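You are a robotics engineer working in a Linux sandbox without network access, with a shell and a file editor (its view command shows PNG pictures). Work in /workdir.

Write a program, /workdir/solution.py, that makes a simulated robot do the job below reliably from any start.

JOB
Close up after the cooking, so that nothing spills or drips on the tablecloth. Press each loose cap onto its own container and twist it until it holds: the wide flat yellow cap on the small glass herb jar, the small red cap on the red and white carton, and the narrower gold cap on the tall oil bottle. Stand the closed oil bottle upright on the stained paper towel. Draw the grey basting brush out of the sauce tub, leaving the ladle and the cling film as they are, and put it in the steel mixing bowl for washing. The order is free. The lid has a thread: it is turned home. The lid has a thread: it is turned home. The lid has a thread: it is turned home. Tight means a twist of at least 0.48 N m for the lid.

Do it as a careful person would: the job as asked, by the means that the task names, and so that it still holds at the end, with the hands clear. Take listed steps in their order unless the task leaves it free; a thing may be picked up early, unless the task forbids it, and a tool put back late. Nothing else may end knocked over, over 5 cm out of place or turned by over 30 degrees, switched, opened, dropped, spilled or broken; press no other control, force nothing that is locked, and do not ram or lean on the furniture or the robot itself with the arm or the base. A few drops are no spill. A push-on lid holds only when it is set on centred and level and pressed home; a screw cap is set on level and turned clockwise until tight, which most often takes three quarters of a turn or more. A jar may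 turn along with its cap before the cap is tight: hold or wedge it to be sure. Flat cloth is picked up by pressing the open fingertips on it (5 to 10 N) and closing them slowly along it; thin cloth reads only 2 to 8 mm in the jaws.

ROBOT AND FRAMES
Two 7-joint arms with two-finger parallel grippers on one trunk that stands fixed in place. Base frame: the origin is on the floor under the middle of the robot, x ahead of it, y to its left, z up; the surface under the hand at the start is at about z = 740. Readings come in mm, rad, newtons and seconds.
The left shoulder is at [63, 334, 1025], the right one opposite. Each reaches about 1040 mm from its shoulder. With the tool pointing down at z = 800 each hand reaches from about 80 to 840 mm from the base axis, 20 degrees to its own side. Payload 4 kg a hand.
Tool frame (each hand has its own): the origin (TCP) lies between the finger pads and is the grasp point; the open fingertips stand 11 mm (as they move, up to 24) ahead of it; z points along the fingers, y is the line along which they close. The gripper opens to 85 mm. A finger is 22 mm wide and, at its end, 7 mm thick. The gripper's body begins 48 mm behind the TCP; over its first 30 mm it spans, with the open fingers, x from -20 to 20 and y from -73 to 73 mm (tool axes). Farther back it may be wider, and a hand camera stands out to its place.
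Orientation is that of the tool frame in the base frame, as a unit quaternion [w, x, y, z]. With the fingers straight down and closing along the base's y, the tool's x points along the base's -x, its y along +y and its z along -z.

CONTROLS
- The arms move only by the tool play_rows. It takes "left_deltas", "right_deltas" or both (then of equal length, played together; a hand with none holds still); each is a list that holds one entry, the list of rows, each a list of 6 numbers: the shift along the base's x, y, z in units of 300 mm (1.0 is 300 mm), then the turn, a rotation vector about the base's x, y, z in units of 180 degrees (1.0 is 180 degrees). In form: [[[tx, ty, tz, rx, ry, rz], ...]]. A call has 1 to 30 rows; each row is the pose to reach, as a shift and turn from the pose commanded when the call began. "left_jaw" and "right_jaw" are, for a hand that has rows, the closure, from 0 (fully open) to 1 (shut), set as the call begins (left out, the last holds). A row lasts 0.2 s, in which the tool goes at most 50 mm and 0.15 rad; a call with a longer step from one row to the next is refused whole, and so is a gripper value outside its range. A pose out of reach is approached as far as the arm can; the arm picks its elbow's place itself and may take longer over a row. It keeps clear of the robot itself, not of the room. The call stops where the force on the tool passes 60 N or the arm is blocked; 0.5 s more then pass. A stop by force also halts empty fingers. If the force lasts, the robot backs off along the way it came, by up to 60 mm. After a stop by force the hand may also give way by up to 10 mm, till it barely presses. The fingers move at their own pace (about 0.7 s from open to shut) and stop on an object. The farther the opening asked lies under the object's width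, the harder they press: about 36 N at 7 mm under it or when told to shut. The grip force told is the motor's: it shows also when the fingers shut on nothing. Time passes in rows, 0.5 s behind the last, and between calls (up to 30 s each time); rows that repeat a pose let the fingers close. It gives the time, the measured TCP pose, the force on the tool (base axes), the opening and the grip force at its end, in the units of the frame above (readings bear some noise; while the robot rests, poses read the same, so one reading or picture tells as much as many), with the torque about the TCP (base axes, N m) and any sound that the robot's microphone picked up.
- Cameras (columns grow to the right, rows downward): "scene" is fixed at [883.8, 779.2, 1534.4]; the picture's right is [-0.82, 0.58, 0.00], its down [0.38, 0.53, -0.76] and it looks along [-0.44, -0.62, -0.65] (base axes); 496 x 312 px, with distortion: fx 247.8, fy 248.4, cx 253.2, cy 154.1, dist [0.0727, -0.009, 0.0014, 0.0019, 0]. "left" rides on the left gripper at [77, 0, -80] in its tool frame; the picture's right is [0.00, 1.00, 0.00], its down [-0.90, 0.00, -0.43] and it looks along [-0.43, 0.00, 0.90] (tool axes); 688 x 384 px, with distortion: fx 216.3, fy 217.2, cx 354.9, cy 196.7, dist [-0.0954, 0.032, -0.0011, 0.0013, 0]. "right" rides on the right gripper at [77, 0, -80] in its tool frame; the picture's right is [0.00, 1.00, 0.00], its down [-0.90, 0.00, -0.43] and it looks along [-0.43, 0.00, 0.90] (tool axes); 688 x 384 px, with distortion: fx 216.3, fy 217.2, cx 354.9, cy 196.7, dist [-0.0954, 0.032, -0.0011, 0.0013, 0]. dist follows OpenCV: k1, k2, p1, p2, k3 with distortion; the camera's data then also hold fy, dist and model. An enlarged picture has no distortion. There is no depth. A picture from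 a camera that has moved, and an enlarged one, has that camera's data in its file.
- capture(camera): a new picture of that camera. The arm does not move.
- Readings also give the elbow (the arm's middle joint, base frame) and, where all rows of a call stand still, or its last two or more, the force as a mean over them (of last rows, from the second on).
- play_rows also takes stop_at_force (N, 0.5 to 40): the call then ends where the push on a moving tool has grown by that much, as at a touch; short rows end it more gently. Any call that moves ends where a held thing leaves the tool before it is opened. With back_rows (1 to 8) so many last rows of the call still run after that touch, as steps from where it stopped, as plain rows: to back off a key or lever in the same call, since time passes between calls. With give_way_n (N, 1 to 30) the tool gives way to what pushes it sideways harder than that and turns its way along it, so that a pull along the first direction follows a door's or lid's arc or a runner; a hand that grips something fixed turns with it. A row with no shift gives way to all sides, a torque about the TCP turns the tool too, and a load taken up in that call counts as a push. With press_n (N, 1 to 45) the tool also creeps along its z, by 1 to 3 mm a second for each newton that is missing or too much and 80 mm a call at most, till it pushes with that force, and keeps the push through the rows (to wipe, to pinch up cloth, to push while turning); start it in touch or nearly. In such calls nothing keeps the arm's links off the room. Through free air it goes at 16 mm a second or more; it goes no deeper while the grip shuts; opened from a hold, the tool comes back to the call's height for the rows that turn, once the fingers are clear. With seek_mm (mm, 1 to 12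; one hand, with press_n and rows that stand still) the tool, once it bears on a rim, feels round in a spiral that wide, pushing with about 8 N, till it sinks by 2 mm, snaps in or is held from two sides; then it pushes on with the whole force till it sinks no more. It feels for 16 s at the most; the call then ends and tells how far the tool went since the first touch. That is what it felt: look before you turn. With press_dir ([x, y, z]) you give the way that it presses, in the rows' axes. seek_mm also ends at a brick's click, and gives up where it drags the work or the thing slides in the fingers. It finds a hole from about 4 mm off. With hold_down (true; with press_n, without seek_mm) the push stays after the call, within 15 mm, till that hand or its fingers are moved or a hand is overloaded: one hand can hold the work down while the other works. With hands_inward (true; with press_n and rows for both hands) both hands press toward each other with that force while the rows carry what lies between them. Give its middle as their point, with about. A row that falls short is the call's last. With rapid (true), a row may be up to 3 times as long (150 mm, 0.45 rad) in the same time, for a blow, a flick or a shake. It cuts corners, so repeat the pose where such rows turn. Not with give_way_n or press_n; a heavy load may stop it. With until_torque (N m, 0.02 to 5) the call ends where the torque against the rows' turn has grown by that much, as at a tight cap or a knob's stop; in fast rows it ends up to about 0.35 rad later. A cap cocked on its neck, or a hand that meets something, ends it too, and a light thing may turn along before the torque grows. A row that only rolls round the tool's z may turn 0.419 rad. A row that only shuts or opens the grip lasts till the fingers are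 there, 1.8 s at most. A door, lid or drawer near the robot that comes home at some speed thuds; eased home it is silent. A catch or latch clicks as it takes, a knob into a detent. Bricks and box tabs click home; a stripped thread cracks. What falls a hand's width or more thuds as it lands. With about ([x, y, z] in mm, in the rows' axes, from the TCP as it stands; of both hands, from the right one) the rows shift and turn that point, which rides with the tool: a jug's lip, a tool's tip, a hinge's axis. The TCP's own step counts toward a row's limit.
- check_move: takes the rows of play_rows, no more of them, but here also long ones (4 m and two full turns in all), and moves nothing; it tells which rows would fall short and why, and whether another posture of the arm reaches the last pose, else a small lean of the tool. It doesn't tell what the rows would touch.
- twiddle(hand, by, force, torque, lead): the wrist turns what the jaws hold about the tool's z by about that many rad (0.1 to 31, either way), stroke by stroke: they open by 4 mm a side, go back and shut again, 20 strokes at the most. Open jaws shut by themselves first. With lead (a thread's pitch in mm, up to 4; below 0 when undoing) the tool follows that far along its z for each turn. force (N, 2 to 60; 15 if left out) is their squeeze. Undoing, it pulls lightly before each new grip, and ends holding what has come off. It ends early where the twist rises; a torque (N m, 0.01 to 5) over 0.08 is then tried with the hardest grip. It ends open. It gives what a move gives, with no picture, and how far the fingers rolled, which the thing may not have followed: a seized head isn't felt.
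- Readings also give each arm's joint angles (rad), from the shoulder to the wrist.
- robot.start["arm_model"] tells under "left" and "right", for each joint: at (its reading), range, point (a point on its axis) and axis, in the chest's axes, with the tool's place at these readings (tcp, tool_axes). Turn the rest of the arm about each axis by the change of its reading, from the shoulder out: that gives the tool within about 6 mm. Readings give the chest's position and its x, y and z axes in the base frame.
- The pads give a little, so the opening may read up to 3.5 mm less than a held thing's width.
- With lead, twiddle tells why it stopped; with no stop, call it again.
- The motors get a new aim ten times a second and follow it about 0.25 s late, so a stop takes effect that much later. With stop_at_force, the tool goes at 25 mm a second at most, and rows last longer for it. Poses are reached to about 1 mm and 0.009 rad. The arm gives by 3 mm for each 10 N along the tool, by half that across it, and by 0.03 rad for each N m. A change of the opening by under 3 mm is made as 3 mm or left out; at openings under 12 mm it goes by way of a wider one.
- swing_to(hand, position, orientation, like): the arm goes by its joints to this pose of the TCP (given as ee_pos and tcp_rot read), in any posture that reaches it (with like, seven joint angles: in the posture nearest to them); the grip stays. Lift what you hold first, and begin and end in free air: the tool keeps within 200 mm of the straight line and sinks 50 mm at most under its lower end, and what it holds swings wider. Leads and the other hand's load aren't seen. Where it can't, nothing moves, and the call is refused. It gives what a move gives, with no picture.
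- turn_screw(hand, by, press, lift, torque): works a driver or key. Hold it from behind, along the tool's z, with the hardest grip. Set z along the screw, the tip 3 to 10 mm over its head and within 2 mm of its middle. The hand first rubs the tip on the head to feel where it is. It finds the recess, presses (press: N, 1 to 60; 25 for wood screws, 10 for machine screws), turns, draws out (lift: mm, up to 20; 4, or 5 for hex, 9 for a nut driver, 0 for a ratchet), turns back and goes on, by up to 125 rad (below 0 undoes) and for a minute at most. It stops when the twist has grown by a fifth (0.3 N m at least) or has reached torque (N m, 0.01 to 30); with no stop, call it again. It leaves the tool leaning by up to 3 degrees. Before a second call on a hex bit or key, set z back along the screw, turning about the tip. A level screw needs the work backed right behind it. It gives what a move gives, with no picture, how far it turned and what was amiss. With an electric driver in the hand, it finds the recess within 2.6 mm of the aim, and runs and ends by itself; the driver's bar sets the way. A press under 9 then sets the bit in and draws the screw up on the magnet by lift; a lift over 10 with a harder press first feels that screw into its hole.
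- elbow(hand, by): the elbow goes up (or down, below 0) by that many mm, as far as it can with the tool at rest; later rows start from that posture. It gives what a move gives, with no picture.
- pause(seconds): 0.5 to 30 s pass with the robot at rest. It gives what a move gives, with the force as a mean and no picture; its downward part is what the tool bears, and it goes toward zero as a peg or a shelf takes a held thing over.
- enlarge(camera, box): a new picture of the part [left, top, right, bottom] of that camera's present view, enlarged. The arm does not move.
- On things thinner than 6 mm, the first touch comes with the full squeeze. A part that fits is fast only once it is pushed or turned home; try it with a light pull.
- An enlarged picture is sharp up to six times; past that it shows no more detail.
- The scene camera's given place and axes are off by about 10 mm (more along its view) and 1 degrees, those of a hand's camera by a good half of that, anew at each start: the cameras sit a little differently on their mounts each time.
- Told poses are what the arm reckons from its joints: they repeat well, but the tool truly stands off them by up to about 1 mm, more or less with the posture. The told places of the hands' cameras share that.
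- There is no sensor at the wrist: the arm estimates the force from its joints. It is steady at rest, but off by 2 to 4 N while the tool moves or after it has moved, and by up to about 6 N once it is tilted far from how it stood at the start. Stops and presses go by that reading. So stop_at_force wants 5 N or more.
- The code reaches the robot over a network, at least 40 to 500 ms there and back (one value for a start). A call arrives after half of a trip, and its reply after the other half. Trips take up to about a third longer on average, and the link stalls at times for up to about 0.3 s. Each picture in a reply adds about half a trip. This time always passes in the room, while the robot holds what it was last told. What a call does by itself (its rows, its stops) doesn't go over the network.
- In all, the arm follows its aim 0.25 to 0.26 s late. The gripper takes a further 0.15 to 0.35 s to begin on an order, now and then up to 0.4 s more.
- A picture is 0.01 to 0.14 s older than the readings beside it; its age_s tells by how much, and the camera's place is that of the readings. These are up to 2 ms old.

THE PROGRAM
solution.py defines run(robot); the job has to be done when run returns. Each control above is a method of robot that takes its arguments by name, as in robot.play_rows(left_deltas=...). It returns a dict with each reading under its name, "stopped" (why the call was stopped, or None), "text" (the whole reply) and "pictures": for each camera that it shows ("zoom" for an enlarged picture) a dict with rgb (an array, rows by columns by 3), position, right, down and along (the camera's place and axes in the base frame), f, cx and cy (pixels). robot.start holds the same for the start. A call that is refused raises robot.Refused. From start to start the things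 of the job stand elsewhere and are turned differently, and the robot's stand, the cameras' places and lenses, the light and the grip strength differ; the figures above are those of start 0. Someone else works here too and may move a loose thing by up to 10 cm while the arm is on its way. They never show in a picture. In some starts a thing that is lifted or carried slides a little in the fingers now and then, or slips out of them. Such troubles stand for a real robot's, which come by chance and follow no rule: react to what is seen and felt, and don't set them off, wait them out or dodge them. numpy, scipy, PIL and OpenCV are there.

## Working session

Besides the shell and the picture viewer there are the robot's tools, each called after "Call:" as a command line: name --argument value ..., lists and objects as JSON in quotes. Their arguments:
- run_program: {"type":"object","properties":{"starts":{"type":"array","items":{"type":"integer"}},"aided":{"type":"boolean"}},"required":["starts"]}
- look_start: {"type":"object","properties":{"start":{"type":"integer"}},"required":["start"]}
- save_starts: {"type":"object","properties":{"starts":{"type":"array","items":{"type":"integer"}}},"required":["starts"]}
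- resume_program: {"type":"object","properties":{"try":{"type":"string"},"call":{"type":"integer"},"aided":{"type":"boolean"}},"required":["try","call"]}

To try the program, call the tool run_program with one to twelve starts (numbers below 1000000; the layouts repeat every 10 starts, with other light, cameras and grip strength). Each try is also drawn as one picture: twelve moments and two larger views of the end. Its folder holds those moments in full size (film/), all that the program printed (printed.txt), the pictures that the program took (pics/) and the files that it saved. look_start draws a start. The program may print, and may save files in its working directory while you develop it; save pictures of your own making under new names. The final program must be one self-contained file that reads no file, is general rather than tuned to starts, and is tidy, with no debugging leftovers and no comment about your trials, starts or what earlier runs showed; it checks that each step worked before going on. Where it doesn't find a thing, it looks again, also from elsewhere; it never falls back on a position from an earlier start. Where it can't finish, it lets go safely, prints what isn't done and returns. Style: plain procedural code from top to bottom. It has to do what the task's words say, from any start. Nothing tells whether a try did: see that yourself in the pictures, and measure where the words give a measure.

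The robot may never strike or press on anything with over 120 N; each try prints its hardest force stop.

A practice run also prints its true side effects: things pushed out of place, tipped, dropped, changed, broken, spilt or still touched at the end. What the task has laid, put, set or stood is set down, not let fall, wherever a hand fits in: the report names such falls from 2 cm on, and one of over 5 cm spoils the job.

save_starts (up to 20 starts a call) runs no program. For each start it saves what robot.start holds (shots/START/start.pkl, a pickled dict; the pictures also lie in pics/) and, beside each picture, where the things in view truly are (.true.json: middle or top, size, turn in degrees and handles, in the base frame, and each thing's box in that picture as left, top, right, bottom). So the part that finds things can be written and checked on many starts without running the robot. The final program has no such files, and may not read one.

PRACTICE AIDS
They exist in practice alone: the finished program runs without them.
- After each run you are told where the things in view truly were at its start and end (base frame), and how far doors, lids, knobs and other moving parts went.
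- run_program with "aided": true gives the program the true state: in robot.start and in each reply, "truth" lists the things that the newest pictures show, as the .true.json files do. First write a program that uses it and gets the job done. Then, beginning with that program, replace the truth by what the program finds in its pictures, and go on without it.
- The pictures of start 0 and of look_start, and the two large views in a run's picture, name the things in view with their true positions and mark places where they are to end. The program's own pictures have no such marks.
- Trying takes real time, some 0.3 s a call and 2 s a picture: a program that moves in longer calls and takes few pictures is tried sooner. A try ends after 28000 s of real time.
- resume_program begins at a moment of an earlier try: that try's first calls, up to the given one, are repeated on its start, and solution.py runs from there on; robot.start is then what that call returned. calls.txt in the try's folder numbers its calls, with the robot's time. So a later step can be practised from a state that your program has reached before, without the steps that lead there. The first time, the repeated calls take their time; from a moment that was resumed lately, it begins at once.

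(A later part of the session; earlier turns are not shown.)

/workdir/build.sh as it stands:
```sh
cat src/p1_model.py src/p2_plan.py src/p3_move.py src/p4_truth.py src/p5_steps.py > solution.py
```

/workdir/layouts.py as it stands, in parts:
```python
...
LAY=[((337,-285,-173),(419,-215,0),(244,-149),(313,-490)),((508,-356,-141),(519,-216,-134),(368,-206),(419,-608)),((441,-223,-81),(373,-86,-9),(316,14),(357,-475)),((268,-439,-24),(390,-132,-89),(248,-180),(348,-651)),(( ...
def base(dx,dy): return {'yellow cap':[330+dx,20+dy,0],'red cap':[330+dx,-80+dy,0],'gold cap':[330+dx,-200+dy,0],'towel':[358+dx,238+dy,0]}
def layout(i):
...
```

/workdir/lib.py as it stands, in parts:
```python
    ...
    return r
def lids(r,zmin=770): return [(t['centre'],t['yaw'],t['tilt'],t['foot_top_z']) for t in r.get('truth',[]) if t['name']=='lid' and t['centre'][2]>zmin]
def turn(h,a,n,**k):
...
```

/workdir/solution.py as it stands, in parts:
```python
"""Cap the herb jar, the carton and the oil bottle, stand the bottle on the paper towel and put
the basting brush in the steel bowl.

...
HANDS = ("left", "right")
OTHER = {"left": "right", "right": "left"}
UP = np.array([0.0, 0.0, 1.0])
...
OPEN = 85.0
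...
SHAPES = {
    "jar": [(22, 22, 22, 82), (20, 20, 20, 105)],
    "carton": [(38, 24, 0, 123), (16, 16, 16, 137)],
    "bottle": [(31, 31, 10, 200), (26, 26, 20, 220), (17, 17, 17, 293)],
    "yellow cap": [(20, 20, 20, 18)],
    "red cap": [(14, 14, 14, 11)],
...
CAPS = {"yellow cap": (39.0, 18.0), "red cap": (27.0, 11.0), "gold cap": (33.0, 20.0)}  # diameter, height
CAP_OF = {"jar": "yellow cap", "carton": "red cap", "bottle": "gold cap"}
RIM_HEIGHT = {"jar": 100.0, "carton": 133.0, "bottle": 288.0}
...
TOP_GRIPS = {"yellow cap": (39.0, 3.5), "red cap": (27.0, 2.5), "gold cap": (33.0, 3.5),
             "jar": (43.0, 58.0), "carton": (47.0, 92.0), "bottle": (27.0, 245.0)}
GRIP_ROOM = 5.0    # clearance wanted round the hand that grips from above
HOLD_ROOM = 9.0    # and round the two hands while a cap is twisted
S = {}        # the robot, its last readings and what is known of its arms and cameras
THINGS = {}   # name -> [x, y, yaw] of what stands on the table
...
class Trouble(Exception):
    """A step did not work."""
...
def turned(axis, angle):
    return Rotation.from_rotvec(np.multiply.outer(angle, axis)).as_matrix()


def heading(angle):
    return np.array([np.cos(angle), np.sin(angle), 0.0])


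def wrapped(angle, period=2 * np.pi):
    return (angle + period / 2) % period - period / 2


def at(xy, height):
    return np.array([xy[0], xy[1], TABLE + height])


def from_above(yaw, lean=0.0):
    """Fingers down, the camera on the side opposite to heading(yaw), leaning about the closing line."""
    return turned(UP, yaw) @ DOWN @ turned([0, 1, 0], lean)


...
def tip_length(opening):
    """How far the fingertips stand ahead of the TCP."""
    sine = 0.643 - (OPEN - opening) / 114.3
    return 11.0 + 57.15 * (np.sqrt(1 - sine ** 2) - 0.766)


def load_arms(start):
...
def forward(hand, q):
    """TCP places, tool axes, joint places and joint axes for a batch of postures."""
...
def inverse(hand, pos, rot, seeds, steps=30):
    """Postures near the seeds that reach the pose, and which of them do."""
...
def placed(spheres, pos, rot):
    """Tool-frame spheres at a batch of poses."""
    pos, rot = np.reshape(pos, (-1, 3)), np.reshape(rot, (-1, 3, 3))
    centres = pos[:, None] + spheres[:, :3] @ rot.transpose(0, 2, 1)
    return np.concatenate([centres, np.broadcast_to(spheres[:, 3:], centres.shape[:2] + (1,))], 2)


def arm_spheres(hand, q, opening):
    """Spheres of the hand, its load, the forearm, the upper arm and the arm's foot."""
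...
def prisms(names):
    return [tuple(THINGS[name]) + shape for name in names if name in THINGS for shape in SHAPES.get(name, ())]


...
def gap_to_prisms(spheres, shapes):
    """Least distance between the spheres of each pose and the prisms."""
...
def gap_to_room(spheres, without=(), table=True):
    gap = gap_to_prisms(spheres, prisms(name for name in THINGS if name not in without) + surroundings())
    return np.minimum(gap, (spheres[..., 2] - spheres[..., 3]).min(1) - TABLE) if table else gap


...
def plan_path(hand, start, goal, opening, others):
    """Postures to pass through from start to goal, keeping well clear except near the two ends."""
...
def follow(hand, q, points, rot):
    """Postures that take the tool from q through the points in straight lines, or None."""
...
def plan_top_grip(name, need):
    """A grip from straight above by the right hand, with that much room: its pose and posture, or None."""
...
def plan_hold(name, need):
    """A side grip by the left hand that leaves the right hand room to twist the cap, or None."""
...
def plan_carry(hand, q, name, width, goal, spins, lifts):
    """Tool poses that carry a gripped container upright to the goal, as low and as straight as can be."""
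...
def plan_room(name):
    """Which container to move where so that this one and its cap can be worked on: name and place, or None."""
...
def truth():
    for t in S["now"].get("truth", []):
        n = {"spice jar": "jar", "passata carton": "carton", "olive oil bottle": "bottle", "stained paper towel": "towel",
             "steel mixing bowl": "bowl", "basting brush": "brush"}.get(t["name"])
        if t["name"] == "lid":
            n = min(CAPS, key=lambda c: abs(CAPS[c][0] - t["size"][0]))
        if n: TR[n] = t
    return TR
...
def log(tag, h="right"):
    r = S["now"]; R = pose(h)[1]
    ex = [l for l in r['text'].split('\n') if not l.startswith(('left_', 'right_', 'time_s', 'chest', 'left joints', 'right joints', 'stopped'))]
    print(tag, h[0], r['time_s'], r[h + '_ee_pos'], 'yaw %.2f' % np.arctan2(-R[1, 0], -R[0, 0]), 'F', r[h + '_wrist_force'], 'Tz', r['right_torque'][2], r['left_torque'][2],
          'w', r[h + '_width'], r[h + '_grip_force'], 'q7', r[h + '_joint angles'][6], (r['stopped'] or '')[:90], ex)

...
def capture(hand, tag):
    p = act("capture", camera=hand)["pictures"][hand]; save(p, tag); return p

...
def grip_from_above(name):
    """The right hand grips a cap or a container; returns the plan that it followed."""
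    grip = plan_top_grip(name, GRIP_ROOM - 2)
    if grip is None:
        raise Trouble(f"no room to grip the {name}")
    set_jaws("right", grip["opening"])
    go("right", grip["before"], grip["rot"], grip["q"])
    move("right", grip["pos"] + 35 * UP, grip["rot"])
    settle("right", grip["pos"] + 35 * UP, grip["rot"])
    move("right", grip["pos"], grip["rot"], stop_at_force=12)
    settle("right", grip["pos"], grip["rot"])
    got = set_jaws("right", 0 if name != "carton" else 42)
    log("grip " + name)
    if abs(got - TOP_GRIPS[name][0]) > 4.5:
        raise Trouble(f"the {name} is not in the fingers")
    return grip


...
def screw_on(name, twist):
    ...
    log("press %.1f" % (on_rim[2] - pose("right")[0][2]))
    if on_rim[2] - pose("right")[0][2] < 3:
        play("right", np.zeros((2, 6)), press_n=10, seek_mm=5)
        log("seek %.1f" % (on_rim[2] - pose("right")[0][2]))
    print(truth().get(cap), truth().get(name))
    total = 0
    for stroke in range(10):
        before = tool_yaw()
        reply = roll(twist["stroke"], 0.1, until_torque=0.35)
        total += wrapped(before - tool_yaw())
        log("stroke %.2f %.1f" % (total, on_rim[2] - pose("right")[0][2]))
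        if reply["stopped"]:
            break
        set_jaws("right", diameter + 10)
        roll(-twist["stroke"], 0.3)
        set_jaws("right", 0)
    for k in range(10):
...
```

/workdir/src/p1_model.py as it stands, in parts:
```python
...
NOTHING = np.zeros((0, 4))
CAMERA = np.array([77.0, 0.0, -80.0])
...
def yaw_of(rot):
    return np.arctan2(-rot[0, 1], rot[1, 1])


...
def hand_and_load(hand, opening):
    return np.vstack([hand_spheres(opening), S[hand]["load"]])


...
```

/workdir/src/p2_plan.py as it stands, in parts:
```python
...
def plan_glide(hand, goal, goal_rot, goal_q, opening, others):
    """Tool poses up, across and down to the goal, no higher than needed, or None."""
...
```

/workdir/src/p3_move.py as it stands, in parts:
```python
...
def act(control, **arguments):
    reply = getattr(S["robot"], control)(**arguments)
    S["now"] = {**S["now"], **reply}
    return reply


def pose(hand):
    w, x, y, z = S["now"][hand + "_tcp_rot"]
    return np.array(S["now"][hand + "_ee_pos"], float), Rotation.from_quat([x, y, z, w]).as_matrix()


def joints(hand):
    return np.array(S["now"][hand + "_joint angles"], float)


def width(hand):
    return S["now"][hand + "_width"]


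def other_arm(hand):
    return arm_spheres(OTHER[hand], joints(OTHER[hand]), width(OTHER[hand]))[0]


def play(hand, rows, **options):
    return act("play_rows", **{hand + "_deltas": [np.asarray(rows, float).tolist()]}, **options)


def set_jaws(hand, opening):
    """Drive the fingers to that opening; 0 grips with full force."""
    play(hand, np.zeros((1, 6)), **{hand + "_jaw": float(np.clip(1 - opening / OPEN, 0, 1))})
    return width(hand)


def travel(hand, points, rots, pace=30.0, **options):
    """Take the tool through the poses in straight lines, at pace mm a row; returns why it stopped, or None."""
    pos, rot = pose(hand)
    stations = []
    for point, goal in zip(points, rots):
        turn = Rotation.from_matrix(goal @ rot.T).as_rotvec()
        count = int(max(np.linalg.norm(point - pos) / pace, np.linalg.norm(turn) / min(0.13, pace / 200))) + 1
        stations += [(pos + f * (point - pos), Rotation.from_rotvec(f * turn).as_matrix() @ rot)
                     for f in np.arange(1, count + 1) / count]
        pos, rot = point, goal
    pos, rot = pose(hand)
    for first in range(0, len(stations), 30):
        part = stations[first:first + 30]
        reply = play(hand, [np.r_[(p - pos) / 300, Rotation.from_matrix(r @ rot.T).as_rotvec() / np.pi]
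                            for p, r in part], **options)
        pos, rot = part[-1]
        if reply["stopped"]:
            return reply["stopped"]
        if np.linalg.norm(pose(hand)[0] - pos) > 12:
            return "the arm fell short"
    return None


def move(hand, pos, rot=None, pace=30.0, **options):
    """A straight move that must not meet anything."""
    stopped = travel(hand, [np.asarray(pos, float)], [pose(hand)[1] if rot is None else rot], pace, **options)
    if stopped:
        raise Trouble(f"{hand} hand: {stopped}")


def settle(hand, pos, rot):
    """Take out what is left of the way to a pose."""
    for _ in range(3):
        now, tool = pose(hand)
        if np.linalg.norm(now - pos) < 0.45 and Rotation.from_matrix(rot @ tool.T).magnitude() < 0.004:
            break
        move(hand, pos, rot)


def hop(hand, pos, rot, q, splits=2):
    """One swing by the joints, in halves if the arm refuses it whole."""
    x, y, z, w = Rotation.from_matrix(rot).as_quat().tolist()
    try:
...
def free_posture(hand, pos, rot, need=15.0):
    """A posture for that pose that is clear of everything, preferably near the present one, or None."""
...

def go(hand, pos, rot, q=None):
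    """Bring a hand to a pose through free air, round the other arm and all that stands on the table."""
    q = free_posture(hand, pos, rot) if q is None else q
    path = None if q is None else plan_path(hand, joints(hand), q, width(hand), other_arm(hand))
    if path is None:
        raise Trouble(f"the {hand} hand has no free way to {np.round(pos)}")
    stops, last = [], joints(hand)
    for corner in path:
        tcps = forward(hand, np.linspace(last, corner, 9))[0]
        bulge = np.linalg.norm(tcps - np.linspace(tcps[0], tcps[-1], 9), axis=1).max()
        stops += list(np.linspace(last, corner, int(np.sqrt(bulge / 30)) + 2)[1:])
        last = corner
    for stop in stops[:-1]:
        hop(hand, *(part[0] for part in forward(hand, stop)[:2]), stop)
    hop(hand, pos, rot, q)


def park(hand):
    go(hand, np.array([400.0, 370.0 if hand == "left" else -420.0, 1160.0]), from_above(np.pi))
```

```bash
cd /workdir && python3 - <<'E'
s=open('src/p3_move.py').read()
s=s.replace('''            count = int(max(''','''            count = int(max(''')
s=s.replace('''count = int(max(np.linalg.norm(point - pos) / pace, np.linalg.norm(turn) / min(0.13, pace / 200))) + 1''','''count = int(max(np.linalg.norm(point - pos) / pace, np.linalg.norm(turn) / min(0.135, pace / 200))) + 1''')
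s=s.replace('''    for first in range(0, len(stations), 30):
        part = stations[first:first + 30]''','''    for first in range(0, len(stations), 23):
        part = stations[first:first + 23]''')
a=s.index('def settle'); b=s.index('def hop')
s=s[:a]+'''def settle(hand, pos, rot):
    """Take out what is left of the way to a pose."""
    for _ in range(3):
        now, tool = pose(hand)
        shift, turn = pos - now, Rotation.from_matrix(rot @ tool.T).as_rotvec()
        note("settle", shift.round(2), turn.round(4))
        if np.linalg.norm(shift) < 0.4 and np.linalg.norm(turn) < 0.005:
            break
        play(hand, [0.6 * np.r_[shift / 300, turn / np.pi]])


'''+s[b:]
a=s.index('def go('); b=s.index('def park')
s=s[:a]+'''def go(hand, pos, rot, q=None):
    """Bring a hand to a pose through free air, round the other arm and all that stands on the table."""
    q = free_posture(hand, pos, rot) if q is None else q
    if q is None:
        raise Trouble(f"the {hand} hand cannot reach {np.round(pos)}")
    glide = plan_glide(hand, pos, rot, q, width(hand), other_arm(hand))
    note("go", hand, pos.round(), "glide" if glide else "swing")
    if glide:
        stopped = travel(hand, *glide, pace=42)
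        if stopped and "fell short" not in stopped:
            raise Trouble(f"{hand} hand: {stopped}")
        note("  off", stopped, (joints(hand) - q).round(2))
        if not stopped and np.abs(joints(hand) - q).max() < (0.15 if rot[2, 2] > -0.8 else 0.45):
            return
    path = plan_path(hand, joints(hand), q, width(hand), other_arm(hand))
    if path is None:
        raise Trouble(f"the {hand} hand has no free way to {np.round(pos)}")
    stops, last = [], joints(hand)
    for corner in path:
        tcps = forward(hand, np.linspace(last, corner, 9))[0]
        bulge = np.linalg.norm(tcps - np.linspace(tcps[0], tcps[-1], 9), axis=1).max()
        stops += list(np.linspace(last, corner, int(np.sqrt(bulge / 30)) + 2)[1:])
        last = corner
    for stop in stops[:-1]:
        hop(hand, *(part[0] for part in forward(hand, stop)[:2]), stop)
    hop(hand, pos, rot, q)


'''+s[b:]
open('src/p3_move.py','w').write(s)
E
cat > src/p4_truth.py <<'E'


# truth stubs
TR = {}
def truth():
    for t in S["now"].get("truth", []):
        n = {"spice jar": "jar", "passata carton": "carton", "olive oil bottle": "bottle", "stained paper towel": "towel",
             "steel mixing bowl": "bowl", "basting brush": "brush"}.get(t["name"])
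        if t["name"] == "lid":
            n = min(CAPS, key=lambda c: abs(CAPS[c][0] - t["size"][0]))
        if n: TR[n] = t
    return TR
def tpos(n):
    t = truth()[n]
    return [t["centre"][0], t["centre"][1], np.radians(t.get("yaw") or 0)]
def save(p, tag):
    import pickle
    S["n"] = S.get("n", 0) + 1
    pickle.dump({"pic": p, "truth": dict(truth()), "pose": {h: pose(h) for h in HANDS}, "things": dict(THINGS), "w": {h: width(h) for h in HANDS}}, open(f"d{S['n']:03d}_{tag.replace(' ', '')}.pkl", "wb"))
def note(*a):
    print("  .", S["now"]["time_s"], *a)
def log(tag, h="right"):
    r = S["now"]; P, R = pose(h)
    ex = [l for l in r['text'].split('\n') if not l.startswith(('left_', 'right_', 'time_s', 'chest', 'left joints', 'right joints', 'stopped', 'head pan'))]
    g = S[h]["grip"]; t = truth().get(g["name"]) if g else None
    held = f"in {(R.T @ (t['centre'] - P)).round(1)} tilt {t.get('tilt')} yaw {t.get('yaw')} z {t.get('foot_top_z')}" if t else ""
    print(tag, h[0], r['time_s'], r[h + '_ee_pos'], 'F', r[h + '_wrist_force'], 'Tz', r['right_torque'][2], r['left_torque'][2],
          'w', r[h + '_width'], r[h + '_grip_force'], held, (r['stopped'] or '')[:70], ex or "")

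def project(picture, points):
    d = np.asarray(points, float) - picture["position"]
    depth = np.maximum(d @ picture["along"], 1.0)
    x, y = d @ picture["right"] / depth, d @ picture["down"] / depth
    if picture.get("dist") is not None:
        k1, k2, p1, p2, _ = picture["dist"]
        r2 = np.minimum(x * x + y * y, 4.0)
        gain = 1 + k1 * r2 + k2 * r2 * r2
        x, y = x * gain + 2 * p1 * x * y + p2 * (r2 + 2 * x * x), y * gain + p1 * (r2 + 2 * y * y) + 2 * p2 * x * y
    return np.stack([picture["cx"] + picture["f"] * x, picture["cy"] + picture.get("fy", picture["f"]) * y], -1)

def capture(hand, tag):
    p = act("capture", camera=hand)["pictures"][hand]; save(p, tag); return p

def enlarge(hand, point, span, tag):
    pos, rot = pose(hand)
    lens = dict(S["lens"][hand], position=pos + rot @ CAMERA, right=rot @ [0, 1, 0], down=rot @ [-.903, 0, -.429], along=rot @ [-.429, 0, .903])
    u, v = project(lens, point)
    half = max(span / 2 * lens["f"] / ((point - lens["position"]) @ lens["along"]), 32)
    box = [int(np.clip(a, 0, b)) for a, b in zip((u - half * 1.3, v - half, u + half * 1.3, v + half), (688, 384) * 2)]
    p = act("enlarge", camera=hand, box=box)["pictures"]["zoom"]; save(p, tag); return p

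def hover(hand, point, yaw, heights=(200, 280, 360, 430)):
    """Bring the hand's camera straight above a point."""
    for height in heights:
        for turn in (0, 0.5, -0.5, 1, -1, 1.6, -1.6, 2.3, -2.3, 3.1):
            rot = from_above(yaw + turn)
            pos = point + UP * height - rot @ CAMERA
            if gap_to_room(placed(hand_and_load(hand, width(hand)), pos, rot))[0] > 25:
                q = free_posture(hand, pos, rot, 25)
                if q is not None and abs(q[6]) < 2.7:
                    return go(hand, pos, rot, q)
    raise Trouble("no place to look from")

def locate(name, yaw=None, hand="right"):
    height = CAPS[name][1] if name in CAPS else RIM_HEIGHT[name]
    for k in range(2):
        hover(hand, at(THINGS[name], height), yaw_of(pose(hand)[1]) if yaw is None else yaw)
        enlarge(hand, at(THINGS[name], height), 120, name)
        capture(hand, "wide" + name)
        old, THINGS[name] = THINGS[name], tpos(name)
        if np.hypot(old[0] - THINGS[name][0], old[1] - THINGS[name][1]) < 20: break
        print("MOVED", name, old, THINGS[name])
    for n in list(THINGS):
        if n in SHAPES and np.hypot(*np.subtract(tpos(n), THINGS[n])[:2]) > 15:
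            print("MOVED OTHER", n, THINGS[n], tpos(n)); THINGS[n] = tpos(n)

def cap_picture(cap):
    pos, rot = pose("right")
    return enlarge("right", pos + rot @ [0, 0, 12], 75, "held " + cap)

def cap_has_slid(cap, reference):
    cap_picture(cap)
    P, R = pose("right")
    d = R.T @ (truth()[cap]["centre"] - P)
    return np.hypot(d[0], d[2] - (tip_length(CAPS[cap][0]) + TOP_GRIPS[cap][1] - CAPS[cap][1] / 2)) > 2.5

def locate_brush(hand):
    neck, yaw = S["brush"]
    for k in range(2):
        hover(hand, neck + heading(yaw) * 30 + heading(yaw + np.pi / 2) * (70 * k - 35), yaw_of(pose(hand)[1]), (260, 340))
        capture(hand, "brush" + hand); enlarge(hand, neck, 240, "brushz" + hand)
    true_brush()

def true_brush():
    t = truth()["brush"]; yaw = np.radians(t["yaw"])
    S["brush"] = (np.array([*t["centre"][:2], t["foot_top_z"][1] - 9.0]) - 48 * heading(yaw), yaw)
    print("brush", t)

def calibrate():
    point = at(THINGS["yellow cap"], 18)
    for height, yaw in ((400, 1.6), (400, -1.54), (200, -1.54), (200, 1.6)):
        hover("right", point, yaw + np.pi, (height, height + 60, height + 160)); enlarge("right", point, 120, "calib")

def survey():
    for hand, y in (("left", 400), ("right", -480), ("right", -260), ("right", -40), ("left", 520)):
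        go(hand, np.array([400., y, 1180]), from_above(np.pi, 0.3)); capture(hand, "survey" + hand)
    truth()
    dx, dy = np.array(tpos("towel")[:2]) - (358, 238)
    S.update(edge=215 + dx, middle=dy)
    for n, y in zip(CAPS, (20, -80, -200)):
        TR.setdefault(n, {"centre": [330 + dx, y + dy, 0]})
    for n in list(CAPS) + list(CAP_OF) + ["towel", "bowl"]:
        if n not in [CAP_OF[c] for c in S["closed"]]: THINGS[n] = tpos(n)
    true_brush()
    if "calibrated" not in S:
        S["calibrated"] = 1; calibrate()
E
cat > src/p5_steps.py <<'E'


# ---------------------------------------------------------------- taking and letting go

def take(hand, name, grip):
    """Close the fingers on a thing by the planned way."""
    set_jaws(hand, grip["opening"])
    go(hand, grip["before"], grip["rot"], grip["q"])
    S[hand]["grip"] = dict(grip, name=name)
    back = grip["before"] - grip["pos"]
    near = grip["pos"] + back * (25 if name in CAPS else 55) / np.linalg.norm(back)
    move(hand, near, grip["rot"])
    move(hand, grip["pos"], grip["rot"], stop_at_force=12)
    settle(hand, grip["pos"], grip["rot"])
    got = set_jaws(hand, grip["width"] - 5 if name == "carton" else 0)
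    log("took " + name, hand)
    if abs(got - grip["width"]) > grip.get("slack", 4.5):
        raise Trouble(f"the {name} is not in the fingers")
    S[hand]["grip"]["held"] = got


def take_from_above(name):
    grip = plan_top_grip(name, GRIP_ROOM - 2)
    locate(name, grip and grip["yaw"])
    grip = plan_top_grip(name, GRIP_ROOM - 2)
    if grip is None:
        raise Trouble(f"no room to grip the {name}")
    take("right", name, grip)
    return grip


def still_held(hand):
    grip = S[hand]["grip"]
    return grip is not None and abs(width(hand) - grip.get("held", -OPEN)) < 6


def lower(hand, pos, rot, margin=20.0):
    """Bring what the hand carries down until it bears, about where the tool is at that pose."""
    if pose(hand)[0][2] > pos[2] + margin:
        move(hand, pos + margin * UP, rot, pace=25)
    travel(hand, [pos - margin * UP], [rot], pace=3, stop_at_force=7)
    log("lowered", hand)
    S[hand]["load"] = NOTHING


def release(hand):
    """Open the fingers and draw them away as they came."""
    grip, S[hand]["grip"], S[hand]["load"] = S[hand]["grip"], None, NOTHING
    if grip is not None:
        set_jaws(hand, grip["opening"])
        pos, rot = pose(hand)
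        back = grip["before"] - grip["pos"]
        move(hand, pos + (rot @ grip["rot"].T @ back if back[:2].any() else back), pace=25)


def let_go():
    """Set down whatever the hands carry and bring them clear."""
    for hand in HANDS[::-1]:
        grip = S[hand]["grip"]
        if still_held(hand) and len(S[hand]["load"]):
            if grip["name"] in CAP_OF:
                lower(hand, np.r_[pose(hand)[0][:2], grip["pos"][2]], pose(hand)[1])
            else:
                move(hand, pose(hand)[0] + 60 * UP, stop_at_force=20)
                continue
        release(hand)
    for hand in HANDS:
        grip = S[hand]["grip"]
        if still_held(hand):
            go(hand, grip["before"], grip["rot"], grip["q"])
            lower(hand, grip["pos"], grip["rot"])
        release(hand)
        park(hand)


# ---------------------------------------------------------------- containers

def carry(hand, name, goal, spins):
    """Lift a gripped container, carry it low over the table and stand it down."""
    route = plan_carry(hand, joints(hand), name, TOP_GRIPS[name][0] if hand == "right" else 62, goal, spins, LIFTS)
    if route is None:
        raise Trouble(f"no way to carry the {name}")
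    S[hand]["load"] = np.array([[0.0, 0.0, 0.0, 20.0]])
    stopped = travel(hand, route["tcps"][:1], route["tools"][:1], pace=12)
    log("lifted %s %d" % (name, route["lift"]), hand)
    stopped = stopped or travel(hand, route["tcps"][1:], route["tools"][1:], pace=30)
    log("carried " + name, hand)
    if stopped or not still_held(hand):
        raise Trouble(f"carrying the {name}: {stopped or 'it has slipped'}")
    lower(hand, route["tcps"][-1] - route["lift"] * UP, route["tools"][-1])
    THINGS[name] = [goal[0], goal[1], THINGS[name][2] + route["spin"]]
    release(hand)


def shift(name, place):
    """Move a container along the table with the right hand."""
    take_from_above(name)
    carry("right", name, place, [wrapped(place[2] - THINGS[name][2], np.pi) if name == "carton" else 0.0])
    locate(name)


def make_room(name):
    """Move containers aside until the cap can be gripped and its container held; returns the hold."""
    cap = CAP_OF[name]
    for _ in range(5):
        hold = (cap not in THINGS or plan_top_grip(cap, GRIP_ROOM)) and plan_hold(name, HOLD_ROOM)
        room = None if hold else plan_room(name)
        if room is None:
            break
        print("room", room)
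        S["homes"].setdefault(room[0], THINGS[room[0]])
        shift(*room)
    hold = hold or plan_hold(name, HOLD_ROOM - 4)
    if not hold:
        raise Trouble(f"no room to work on the {name}")
    return hold


def put_back():
    """Return the jar and the carton to where they stood, if they were moved aside."""
    for name, home in reversed(list(S["homes"].items())):
        away = np.subtract(THINGS[name], home)
        if name != "bottle" and (np.hypot(*away[:2]) > 30 or abs(wrapped(away[2], np.pi)) > 0.25):
            shift(name, home)


def stand_bottle():
    if not still_held("left"):
        locate("bottle")
        take("left", "bottle", make_room("bottle"))
    park("right")
    along = pose("left")[1][:, 2]
    carry("left", "bottle", THINGS["towel"], np.radians([-90, -110, -70, -130]) - np.arctan2(along[1], along[0]))
    locate("bottle", np.pi, "left")


# ---------------------------------------------------------------- caps

def roll(angle, pace, **options):
    """Turn the right hand clockwise about the upright."""
    count = int(abs(angle) / pace) + 1
    return play("right", [[0, 0, 0, 0, 0, -angle * (k + 1) / count / np.pi] for k in range(count)], **options)


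def on_rim(name):
    """Where the right TCP is when the foot of the cap that it holds is level with the container's rim."""
    diameter, tips = TOP_GRIPS[CAP_OF[name]]
    return at(THINGS[name], RIM_HEIGHT[name] + tips + tip_length(diameter))


def depth_on(name):
    return on_rim(name)[2] - pose("right")[0][2]


def fetch_cap(name, hold):
    """Pick the cap up and lower it onto its container; returns the hold for the container as it now stands."""
    cap = CAP_OF[name]
    grip = take_from_above(cap)
    reference = cap_picture(cap)
    del THINGS[cap]
    S["right"]["load"] = np.array([[0.0, 0.0, 15.0, 21.0]])
    move("right", grip["pos"] + 40 * UP)
    log("lifted " + cap)
    locate(name, hold["twist"]["yaw"])
    log("hovered")
    if not still_held("right") or cap_has_slid(cap, reference):
        raise Trouble(f"the {cap} has slipped in the fingers")
    hold = plan_hold(name, HOLD_ROOM - 4)
    if hold is None:
        raise Trouble(f"no room to hold the {name}")
    z = hold["rot"][:, 2]
    print(f"hold {name} az{np.degrees(np.arctan2(z[1], z[0])):.0f} dip{np.degrees(np.arcsin(-z[2])):.0f} {'up' if hold['rot'][2, 0] > 0 else 'dn'} z{hold['pos'][2] - 740:.0f} w{hold['width']:.0f} st{hold['twist']['stroke']:.1f} used {hold['twist']['used']:.1f} yaw {hold['twist']['yaw']:.2f}", THINGS[name])
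    rot, pos = from_above(hold["twist"]["yaw"]), on_rim(name)
    go("right", pos + 40 * UP, rot, inverse("right", pos + 40 * UP, rot, hold["twist"]["q"])[0][0])
    move("right", pos + 3 * UP, rot, pace=15)
    settle("right", pos + 3 * UP, rot)
    log("over")
    travel("right", [pos - 18 * UP], [rot], pace=2, stop_at_force=7)
    log("touch %.1f" % depth_on(name))
    if cap_has_slid(cap, reference):
        raise Trouble(f"the {cap} has slipped in the fingers")
    return hold


def seat_cap(name):
    """Press the cap down over the neck, feeling for it if it rests on the rim."""
    play("right", np.zeros((4, 6)), press_n=10)
    log("press %.1f" % depth_on(name))
    if depth_on(name) < 2.5:
        play("right", np.zeros((2, 6)), press_n=10, seek_mm=5)
        log("seek %.1f" % depth_on(name))
    if depth_on(name) < 2.5:
        raise Trouble(f"the cap does not go over the neck of the {name}")


def twist_home(name, twist):
    """Turn the cap clockwise, stroke by stroke, until the holding hand feels that it is tight."""
    diameter = CAPS[CAP_OF[name]][0]
    rest, used, total, slow, felt = S["now"]["left_torque"][2], twist["used"], 0.0, 0, []
    S["right"]["load"] = NOTHING
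    while total < 4 * np.pi and slow < 14:
        if twist["stroke"] - used < 0.1:
            set_jaws("right", diameter + 10)
            roll(-used, 0.3)
            rest, used = S["now"]["left_torque"][2], 0.0
            if abs(set_jaws("right", 0) - diameter) > 4.5:
                raise Trouble(f"the cap has come off the {name}")
        before = yaw_of(pose("right")[1])
        reply = roll(0.06, 0.031) if slow else roll(twist["stroke"] - used, 0.1, until_torque=0.35)
        step = wrapped(before - yaw_of(pose("right")[1]))
        used, total = used + step, total + step
        felt.append(rest - S["now"]["left_torque"][2])
        log("twist %.2f depth %.1f felt %.2f" % (total, depth_on(name), felt[-1]))
        if felt[-1] > TIGHT:
            break
        slow = slow + 1 if reply["stopped"] or max(felt[-2:]) > 0.25 or slow == 1 else 0
    if max(felt) < 0.55:
        raise Trouble(f"the cap of the {name} does not come tight")


def close(name):
    hold = fetch_cap(name, make_room(name))
    take("left", name, hold)
    log("held")
    enlarge("left", at(THINGS[name], RIM_HEIGHT[name]), 80, "side " + name)
    seat_cap(name)
    twist_home(name, hold["twist"])
    S["closed"].append(name)
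    enlarge("left", at(THINGS[name], RIM_HEIGHT[name]), 80, "closed " + name)
    release("right")
    locate(name)
    if name != "bottle":
        release("left")
        park("left")


# ---------------------------------------------------------------- brush

def brush_spheres(neck, along):
    return np.array([(*(neck + along * d), 20 if d < 10 else 10) for d in range(-70, 180, 20)])


def plan_brush_grip(hand, lean):
    """A grip from above on the neck of the brush's head, or None."""
    neck, yaw = S["brush"]
    for turn in sorted((0, np.pi), key=lambda turn: -np.cos(yaw + turn - yaw_of(pose(hand)[1]))):
        rot = turned(heading(yaw + np.pi / 2), lean) @ from_above(yaw + turn)
        pos = neck - rot[:, 2] * (tip_length(24) - 5 + 11 * np.tan(lean))
        q = free_posture(hand, pos + 130 * UP, rot)
        way = None if q is None else follow(hand, q, [pos + 60 * UP, pos], rot)
        if way is not None and np.abs(way[:, 6]).max() < 2.8 and \
                gap_to_prisms(arm_spheres(hand, way, 50), prisms(THINGS)).min() > 4:
            return {"pos": pos, "before": pos + 130 * UP, "rot": rot, "q": q, "width": 25.0, "opening": 50.0, "slack": 12}
    return None


def lift_brush(hand, grip):
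    """Pick the brush up; returns its neck and its axes in the tool frame."""
    neck, yaw = S["brush"]
    take(hand, "brush", grip)
    spheres = brush_spheres(neck, heading(yaw))
    S[hand]["load"] = np.c_[(spheres[:, :3] - grip["pos"]) @ grip["rot"], spheres[:, 3]]
    capture(hand, "brushgripped")
    move(hand, grip["pos"] + 30 * UP, pace=8)
    move(hand, grip["before"], pace=25)
    log("lifted brush", hand)
    capture(hand, "brushlifted")
    if not still_held(hand):
        raise Trouble("the brush has slipped")
    return grip["rot"].T @ (neck - grip["pos"]), grip["rot"].T @ turned(UP, yaw)


def lay_brush(hand, held, places):
    """Lay the brush down at the first of the places (neck, yaw, slope) that the hand can serve."""
    for neck, yaw, slope in places:
        rot = turned(UP, yaw) @ turned([0, 1, 0], -slope) @ held[1].T
        pos = neck - rot @ held[0]
        q = free_posture(hand, pos + 120 * UP, rot)
        way = None if q is None else follow(hand, q, [pos + 60 * UP, pos], rot)
        if way is not None and np.abs(way[:, 6]).max() < 2.8 and \
                gap_to_prisms(arm_spheres(hand, way, 50), prisms(set(THINGS) - {"bowl"})).min() > 15:
            break
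    else:
        raise Trouble("no room to lay the brush down")
    print("lay", neck, yaw)
    go(hand, pos + 120 * UP, rot, q)
    log("over", hand)
    capture(hand, "brushover")
    if not still_held(hand):
        raise Trouble("the brush has slipped")
    lower(hand, pos, rot, 25)
    release(hand)
    log("laid", hand); print(truth()["brush"])
    S["brush"] = (neck, yaw)


def move_brush():
    """The left hand brings the brush to the stained towel, where the right hand can reach it."""
    if not (plan_brush_grip("right", 0.3) or plan_brush_grip("right", 0.0)):
        locate_brush("left")
        grip = plan_brush_grip("left", 0.0)
        if grip is None:
            raise Trouble("the brush is out of reach")
        middle = at(THINGS["towel"], 9) + [-15, -20, 0]
        lay_brush("left", lift_brush("left", grip), [(middle - 45 * heading(yaw), yaw, 0.0) for yaw in (-0.75, -2.4, 0.75)])
        park("left")
    locate_brush("right")
    grip = plan_brush_grip("right", 0.3) or plan_brush_grip("right", 0.0)
    if grip is None:
        raise Trouble("the brush is out of reach")
    yaws = sorted(np.radians(np.arange(-180, 180, 30)), key=lambda yaw: -np.cos(yaw + 1.0))
    lay_brush("right", lift_brush("right", grip), [(at(THINGS["bowl"], 62) + 28 * heading(yaw), yaw, 0.58) for yaw in yaws])
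    hover("right", at(THINGS["bowl"], 110), yaw_of(pose("right")[1]), (280, 360)); capture("right", "inbowl")


LIFTS = (7, 32, 150)
TIGHT = 0.8


def run(robot):
    S.update(robot=robot, now=robot.start, lens={hand: robot.start["pictures"][hand] for hand in HANDS},
             edge=250.0, middle=0.0, closed=[], homes={})
    load_arms(robot.start)
    truth()
    jobs = [("the brush is not in the bowl", move_brush, ()), ("the jar is not closed", close, ("jar",)),
            ("the carton is not closed", close, ("carton",)), ("the bottle is not closed", close, ("bottle",)),
            ("the bottle is not on the towel", stand_bottle, ()), ("what was moved aside is not back", put_back, ())]
    seen, undone = False, []
    for lack, job, arguments in jobs:
        for _ in range(3):
            try:
                if not seen:
                    survey()
                seen = True
                job(*arguments)
                break
            except (Trouble, robot.Refused) as trouble:
                print("Trouble:", trouble)
                seen = False
                let_go()
        else:
            undone.append(lack)
    let_go()
    survey()
    print("Not done: " + "; ".join(undone) if undone else "Done.")
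E
sh build.sh; python3 -c "import solution"; python3 -m pyflakes solution.py 2>/dev/null | head
cat > fake.py <<'E'
# kinematic stand-in for the robot, to catch slips of the pen before a real try
import sys,pickle,os,numpy as np,importlib.util
from scipy.spatial.transform import Rotation as R
from layouts import layout
spec=importlib.util.spec_from_file_location('m','/workdir/solution.py'); m=importlib.util.module_from_spec(spec); spec.loader.exec_module(m)
n=int(sys.argv[1]); st=pickle.load(open(f'/workdir/shots/{n if n<10 else 0}/start.pkl','rb')); T=layout(n)
NAMES={'jar':'spice jar','carton':'passata carton','bottle':'olive oil bottle','towel':'stained paper towel','bowl':'steel mixing bowl','brush':'basting brush'}
Z={'jar':790,'carton':806,'bottle':884,'towel':741,'bowl':795,'yellow cap':749,'red cap':745.5,'gold cap':750}
O={k:[np.array([v[0],v[1],Z[k]],float),m.turned(m.UP,v[2])] for k,v in T.items()}
O['brush']=[np.array([T['towel'][0]+281,T['towel'][1]+205,840.]),m.turned(m.UP,-.19)]
class Rb:
    class Refused(Exception): pass
    def __init__(s):
        m.load_arms(st); s.q={h:np.array(st[h+'_joint angles'],float) for h in m.HANDS}; s.w={h:85. for h in m.HANDS}; s.t=0; s.held={h:None for h in m.HANDS}; s.tw=0; s.n=0
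        s.start={**st,**s.rep()}
    def rep(s,stopped=None):
        s.n+=1; r={'time_s':round(s.t,1),'stopped':stopped,'text':'','pictures':st['pictures']}
        for h in m.HANDS:
            p,t=(a[0] for a in m.forward(h,s.q[h])[:2]); x,y,z,w=R.from_matrix(t).as_quat()
            r.update({h+'_ee_pos':p.round(1).tolist(),h+'_tcp_rot':[w,x,y,z],h+'_joint angles':s.q[h].tolist(),h+'_width':s.w[h],h+'_wrist_force':[0,0,0],h+'_torque':[0,0,-max(s.tw-4.6,0)*3 if s.held['right'] else 0],h+'_grip_force':0})
            if s.held[h]: k,dp,dr=s.held[h]; O[k]=[p+t@dp,t@dr]
        r['truth']=[{'name':NAMES.get(k,'lid'),'centre':p.tolist(),'size':[m.CAPS.get(k,(0,))[0]],'yaw':np.degrees(np.arctan2(t[1,0],t[0,0])),'foot_top_z':[p[2]-9,p[2]+9]} for k,(p,t) in O.items()]
        return r
    def capture(s,camera): return s.rep()
    def enlarge(s,camera,box): return dict(s.rep(),pictures={'zoom':st['pictures'][camera]})
    def swing_to(s,hand,position,orientation,like):
        w,x,y,z=orientation; q,ok=m.inverse(hand,np.array(position),R.from_quat([x,y,z,w]).as_matrix(),like); assert ok[0]
        s.t+=1+np.abs(q[0]-s.q[hand]).max()*3; s.q[hand]=q[0]; return s.rep()
    def play_rows(s,**a):
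        h='left' if 'left_deltas' in a else 'right'; rows=np.array(a[h+'_deltas'][0]); p,t=(x[0] for x in m.forward(h,s.q[h])[:2]); s.t+=.8+.2*len(rows); stop=None
        assert len(rows)<=30 and np.linalg.norm(np.diff(np.vstack([np.zeros(6),rows])[:,:3],axis=0),axis=1).max()*300<50
        if h+'_jaw' in a:
            w=85*(1-a[h+'_jaw']); g=m.S[h]['grip']
            if w>s.w[h]+1: s.held[h]=None; s.w[h]=w
            elif g and w<g['width']:
                k=g['name']; s.w[h]=g['width']; s.held[h]=(k,t.T@(O[k][0]-p),t.T@O[k][1])
                if k in m.CAPS and O[k][0][2]<760: s.tw=0
            else: s.w[h]=w
        for r in rows:
            goal=p+r[:3]*300
            if 'stop_at_force' in a and s.held[h] and r[2]<0:
                k=s.held[h][0]; z=O[k][0][2]+r[2]*300
                floor=Z.get(k,749)
                if k in m.CAPS:
                    for c in m.CAP_OF:
                        if np.hypot(*(O[c][0]-O[k][0])[:2])<10: floor+=m.RIM_HEIGHT[c]-5
                if k=='brush' and np.hypot(*(O['bowl'][0]-O[k][0])[:2])<110: floor=825
                if z<floor-1: stop='touch'; break
            q,ok=m.inverse(h,goal,R.from_rotvec(r[3:]*np.pi).as_matrix()@t,s.q[h]); s.q[h]=q[0]
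            if not ok[0]: stop='fell short'; break
            if 'until_torque' in a and s.tw-r[5]*np.pi>4.7: stop='torque'; break
        if h=='right' and s.held['left'] and s.held[h]: s.tw-=r[5]*np.pi
        return s.rep(stop)
m.save=lambda *a:None
m.run(Rb())
E
export OMP_NUM_THREADS=1; time python3 fake.py 0 > v/f0.txt 2>&1; grep -v "^  \.\|^twist" v/f0.txt | cut -c1-130 | tail -70
```

```text
brush {'name': 'basting brush', 'centre': [639.0, 443.0, 840.0], 'size': [0], 'yaw': np.float64(-10.886198107485642), 'foot_top_z'
brush {'name': 'basting brush', 'centre': [639.0, 443.0, 840.0], 'size': [0], 'yaw': np.float64(-10.886198107485642), 'foot_top_z'
took brush l 62.5 [591.8, 452.1, 859.0] F [0, 0, 0] Tz 0 0 w 25.0 0 in [48.1  0.  19. ] tilt None yaw -10.886192378068698 z [np.fl
lifted brush l 65.9 [591.8, 452.0, 989.0] F [0, 0, 0] Tz 0 0 w 25.0 0 in [48.1 -0.  18.9] tilt None yaw -10.886197851638773 z [np.
lay [376.1827172  248.39584312 749.        ] -2.4
over l 71.1 [376.2, 248.4, 888.1] F [0, 0, 0] Tz 0 0 w 25.0 0 in [48.  0. 19.] tilt None yaw -137.51042990633644 z [np.float64(860
lowered l 76.9 [376.2, 248.4, 769.5] F [0, 0, 0] Tz 0 0 w 25.0 0 in [48.  0. 19.] tilt None yaw -137.5115984760646 z [np.float64(7
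laid l 79.9 [376.2, 248.4, 899.5] F [0, 0, 0] Tz 0 0 w 50.0 0   ['']
{'name': 'basting brush', 'centre': [340.74567760197203, 215.97853060091546, 750.5232229723681], 'size': [0], 'yaw': np.float64(-1
brush {'name': 'basting brush', 'centre': [340.74567760197203, 215.97853060091546, 750.5232229723681], 'size': [0], 'yaw': np.floa
took brush r 96.1 [371.2, 244.0, 772.0] F [0, 0, 0] Tz 0 0 w 25.0 0 in [-45.9   0.1   8.3] tilt None yaw -137.51160285493773 z [np
lifted brush r 99.5 [371.2, 243.9, 902.0] F [0, 0, 0] Tz 0 0 w 25.0 0 in [-45.8   0.1   8.3] tilt None yaw -137.51156348251058 z [
Trouble: no room to lay the brush down
lowered r 109.1 [371.3, 244.0, 772.0] F [0, 0, 0] Tz 0 0 w 25.0 0 in [-45.9   0.1   8.3] tilt None yaw -137.51123577510174 z [np.f
brush {'name': 'basting brush', 'centre': [340.7769106809338, 215.96447706055503, 750.5201415288218], 'size': [0], 'yaw': np.float
brush {'name': 'basting brush', 'centre': [340.7769106809338, 215.96447706055503, 750.5201415288218], 'size': [0], 'yaw': np.float
took brush r 141.3 [371.2, 244.0, 772.0] F [0, 0, 0] Tz 0 0 w 25.0 0 in [-45.9   0.1   8.3] tilt None yaw -137.51124015395047 z [n
lifted brush r 144.7 [371.3, 243.9, 902.0] F [0, 0, 0] Tz 0 0 w 25.0 0 in [-45.9   0.1   8.3] tilt None yaw -137.51120012990913 z 
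Trouble: no room to lay the brush down
lowered r 154.7 [371.3, 243.9, 772.0] F [0, 0, 0] Tz 0 0 w 25.0 0 in [-45.9   0.1   8.3] tilt None yaw -137.5107570864293 z [np.fl
brush {'name': 'basting brush', 'centre': [340.79763753820515, 215.8880333001119, 750.5036230158726], 'size': [0], 'yaw': np.float
brush {'name': 'basting brush', 'centre': [340.79763753820515, 215.8880333001119, 750.5036230158726], 'size': [0], 'yaw': np.float
took brush r 187.3 [371.3, 243.9, 771.9] F [0, 0, 0] Tz 0 0 w 25.0 0 in [-45.9   0.1   8.2] tilt None yaw -137.5107614652493 z [np
lifted brush r 190.7 [371.3, 243.8, 902.0] F [0, 0, 0] Tz 0 0 w 25.0 0 in [-45.9  -0.1   8.2] tilt None yaw -137.5107214514362 z [
Trouble: no room to lay the brush down
lowered r 200.7 [371.3, 243.8, 772.0] F [0, 0, 0] Tz 0 0 w 25.0 0 in [-45.9  -0.    8.2] tilt None yaw -137.51028028881817 z [np.f
brush {'name': 'basting brush', 'centre': [340.71060527512105, 215.81876018143356, 750.562754131885], 'size': [0], 'yaw': np.float
took yellow cap r 230.6 [330.0, 20.0, 766.2] F [0, 0, 0] Tz 0 0 w 39.0 0 in [-0.   0.  17.2] tilt None yaw -4.583662958372961e-06 
lifted yellow cap r 231.8 [330.0, 20.0, 806.2] F [0, 0, 0] Tz 0 0 w 39.0 0 in [-0.   0.  17.2] tilt None yaw -6.799870821817382e-0
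hovered r 245.9 [271.7, -220.9, 960.0] F [0, 0, 0] Tz 0 0 w 39.0 0 in [ 0.1 -0.  17.2] tilt None yaw 111.05598467188128 z [np.floa
hold jar az-105 dip17 up z47 w43 st1.6 used 0.1 yaw -1.20 [244.0, -149.0, np.float64(0.0)]
over r 249.1 [244.0, -149.0, 869.2] F [0, 0, 0] Tz 0 0 w 39.0 0 in [ 0.1 -0.  17.2] tilt None yaw 111.05605116203793 z [np.float64
touch 4.6 r 252.1 [244.0, -149.0, 861.6] F [0, 0, 0] Tz 0 0 w 39.0 0 in [ 0.1 -0.  17.2] tilt None yaw 111.05647584581409 z [np.fl
took jar l 269.3 [245.8, -142.4, 787.2] F [0, 0, 0] Tz 0 0 w 43.0 0 in [4.7 0.  5.7] tilt None yaw 1.3623744483415869e-05 z [np.fl
held r 269.3 [244.0, -149.0, 861.6] F [0, 0, 0] Tz 0 0 w 39.0 0 in [ 0.1 -0.  17.2] tilt None yaw 111.05647584581409 z [np.float64
press 4.6 r 270.9 [244.0, -149.0, 861.6] F [0, 0, 0] Tz 0 0 w 39.0 0 in [ 0.1 -0.  17.2] tilt None yaw 111.05647584581409 z [np.fl
took red cap r 334.1 [330.0, -80.0, 766.3] F [0, 0, 0] Tz 0 0 w 27.0 0 in [-0.   0.  20.8] tilt None yaw -4.583661759201431e-06 z 
lifted red cap r 335.3 [330.0, -80.0, 806.4] F [0, 0, 0] Tz 0 0 w 27.0 0 in [-0.   0.  20.9] tilt None yaw -6.173220032828171e-06 
hovered r 341.7 [456.5, -282.3, 993.0] F [0, 0, 0] Tz 0 0 w 27.0 0 in [ 0.  -0.1 20.9] tilt None yaw 119.10698953637561 z [np.floa
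hold carton az-90 dip29 dn z70 w75 st1.6 used 0.3 yaw -1.06 [419.0, -215.0, np.float64(0.0)]
over r 345.3 [419.0, -215.0, 902.3] F [0, 0, 0] Tz 0 0 w 27.0 0 in [ 0.  -0.1 20.8] tilt None yaw 119.10699820952503 z [np.float64
touch 4.6 r 348.3 [419.0, -215.0, 894.7] F [0, 0, 0] Tz 0 0 w 27.0 0 in [ 0.  -0.1 20.8] tilt None yaw 119.107172337571 z [np.floa
took carton l 367.3 [419.0, -215.2, 809.8] F [0, 0, 0] Tz 0 0 w 75.0 0 in [ 3.4 -0.   1.6] tilt None yaw -3.2915089473899236e-05 z
held r 367.3 [419.0, -215.0, 894.7] F [0, 0, 0] Tz 0 0 w 27.0 0 in [ 0.  -0.1 20.8] tilt None yaw 119.107172337571 z [np.float64(8
press 4.6 r 368.9 [419.0, -215.0, 894.7] F [0, 0, 0] Tz 0 0 w 27.0 0 in [ 0.  -0.1 20.8] tilt None yaw 119.107172337571 z [np.floa
room ('bottle', [np.float64(417.0), np.float64(-345.0), np.float64(-3.01941960595019)])
took bottle r 434.4 [337.0, -285.0, 1008.9] F [0, 0, 0] Tz -0.801176470588234 -0.801176470588234 w 27.0 0 in [ -0.    0.  124.9] t
lifted bottle 7 r 435.4 [336.9, -284.9, 1015.8] F [0, 0, 0] Tz -0.801176470588234 -0.801176470588234 w 27.0 0 in [1.000e-01 1.000e
carried bottle r 437.2 [417.0, -345.0, 1015.9] F [0, 0, 0] Tz -0.801176470588234 -0.801176470588234 w 27.0 0 in [  0.    0.  124.9
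lowered r 440.0 [417.0, -345.0, 1010.5] F [0, 0, 0] Tz -0.801176470588234 -0.801176470588234 w 27.0 0 in [  0.    0.  124.9] tilt 
took gold cap r 454.8 [330.0, -200.0, 766.9] F [0, 0, 0] Tz 0 0 w 33.0 0 in [ 0.  -0.  16.9] tilt None yaw 4.181429421212157e-06 z
lifted gold cap r 456.0 [330.0, -200.0, 806.8] F [0, 0, 0] Tz 0 0 w 33.0 0 in [ 0.   0.  16.8] tilt None yaw -4.99629842723388e-05
hovered r 467.4 [458.8, -409.7, 1148.0] F [0, 0, 0] Tz 0 0 w 33.0 0 in [ 0.   0.  16.9] tilt None yaw 172.87407913984723 z [np.flo
hold bottle az-83 dip17 up z177 w62 st2.4 used 0.0 yaw -2.00 [417.00376677703855, -345.0012198725954, np.float64(-3.01941746821627
over r 471.4 [417.0, -345.0, 1057.8] F [0, 0, 0] Tz 0 0 w 33.0 0 in [ 0.   0.  16.8] tilt None yaw 115.5782958359809 z [np.float64
touch 4.7 r 474.4 [417.0, -345.0, 1050.2] F [0, 0, 0] Tz 0 0 w 33.0 0 in [ 0.   0.  16.9] tilt None yaw 115.57825162996978 z [np.f
took bottle l 490.3 [416.6, -341.7, 917.0] F [0, 0, 0] Tz 0 0 w 62.0 0 in [-29.    0.   12.4] tilt None yaw -172.99984636656362 z 
held r 490.3 [417.0, -345.0, 1050.2] F [0, 0, 0] Tz 0 0 w 33.0 0 in [ 0.   0.  16.9] tilt None yaw 115.57825162996978 z [np.float6
press 4.7 r 491.9 [417.0, -345.0, 1050.2] F [0, 0, 0] Tz 0 0 w 33.0 0 in [ 0.   0.  16.9] tilt None yaw 115.57825162996978 z [np.f
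lifted bottle 7 l 522.9 [416.7, -341.6, 924.0] F [0, 0, 0] Tz 0 0 w 62.0 0 in [-29.    0.1  12.5] tilt None yaw -172.9997715501379
carried bottle l 530.7 [358.0, 241.4, 924.0] F [0, 0, 0] Tz 0 0 w 62.0 0 in [-29.    0.   12.5] tilt None yaw 179.9991838306481 z 
lowered l 533.5 [358.0, 241.4, 915.9] F [0, 0, 0] Tz 0 0 w 62.0 0 in [-29.    0.   12.5] tilt None yaw 179.99874485313737 z [np.fl
brush {'name': 'basting brush', 'centre': [340.71060527512105, 215.81876018143356, 750.562754131885], 'size': [0], 'yaw': np.float
Not done: the brush is not in the bowl
real	0m7.158s
user	0m6.847s
sys	0m0.308s
```

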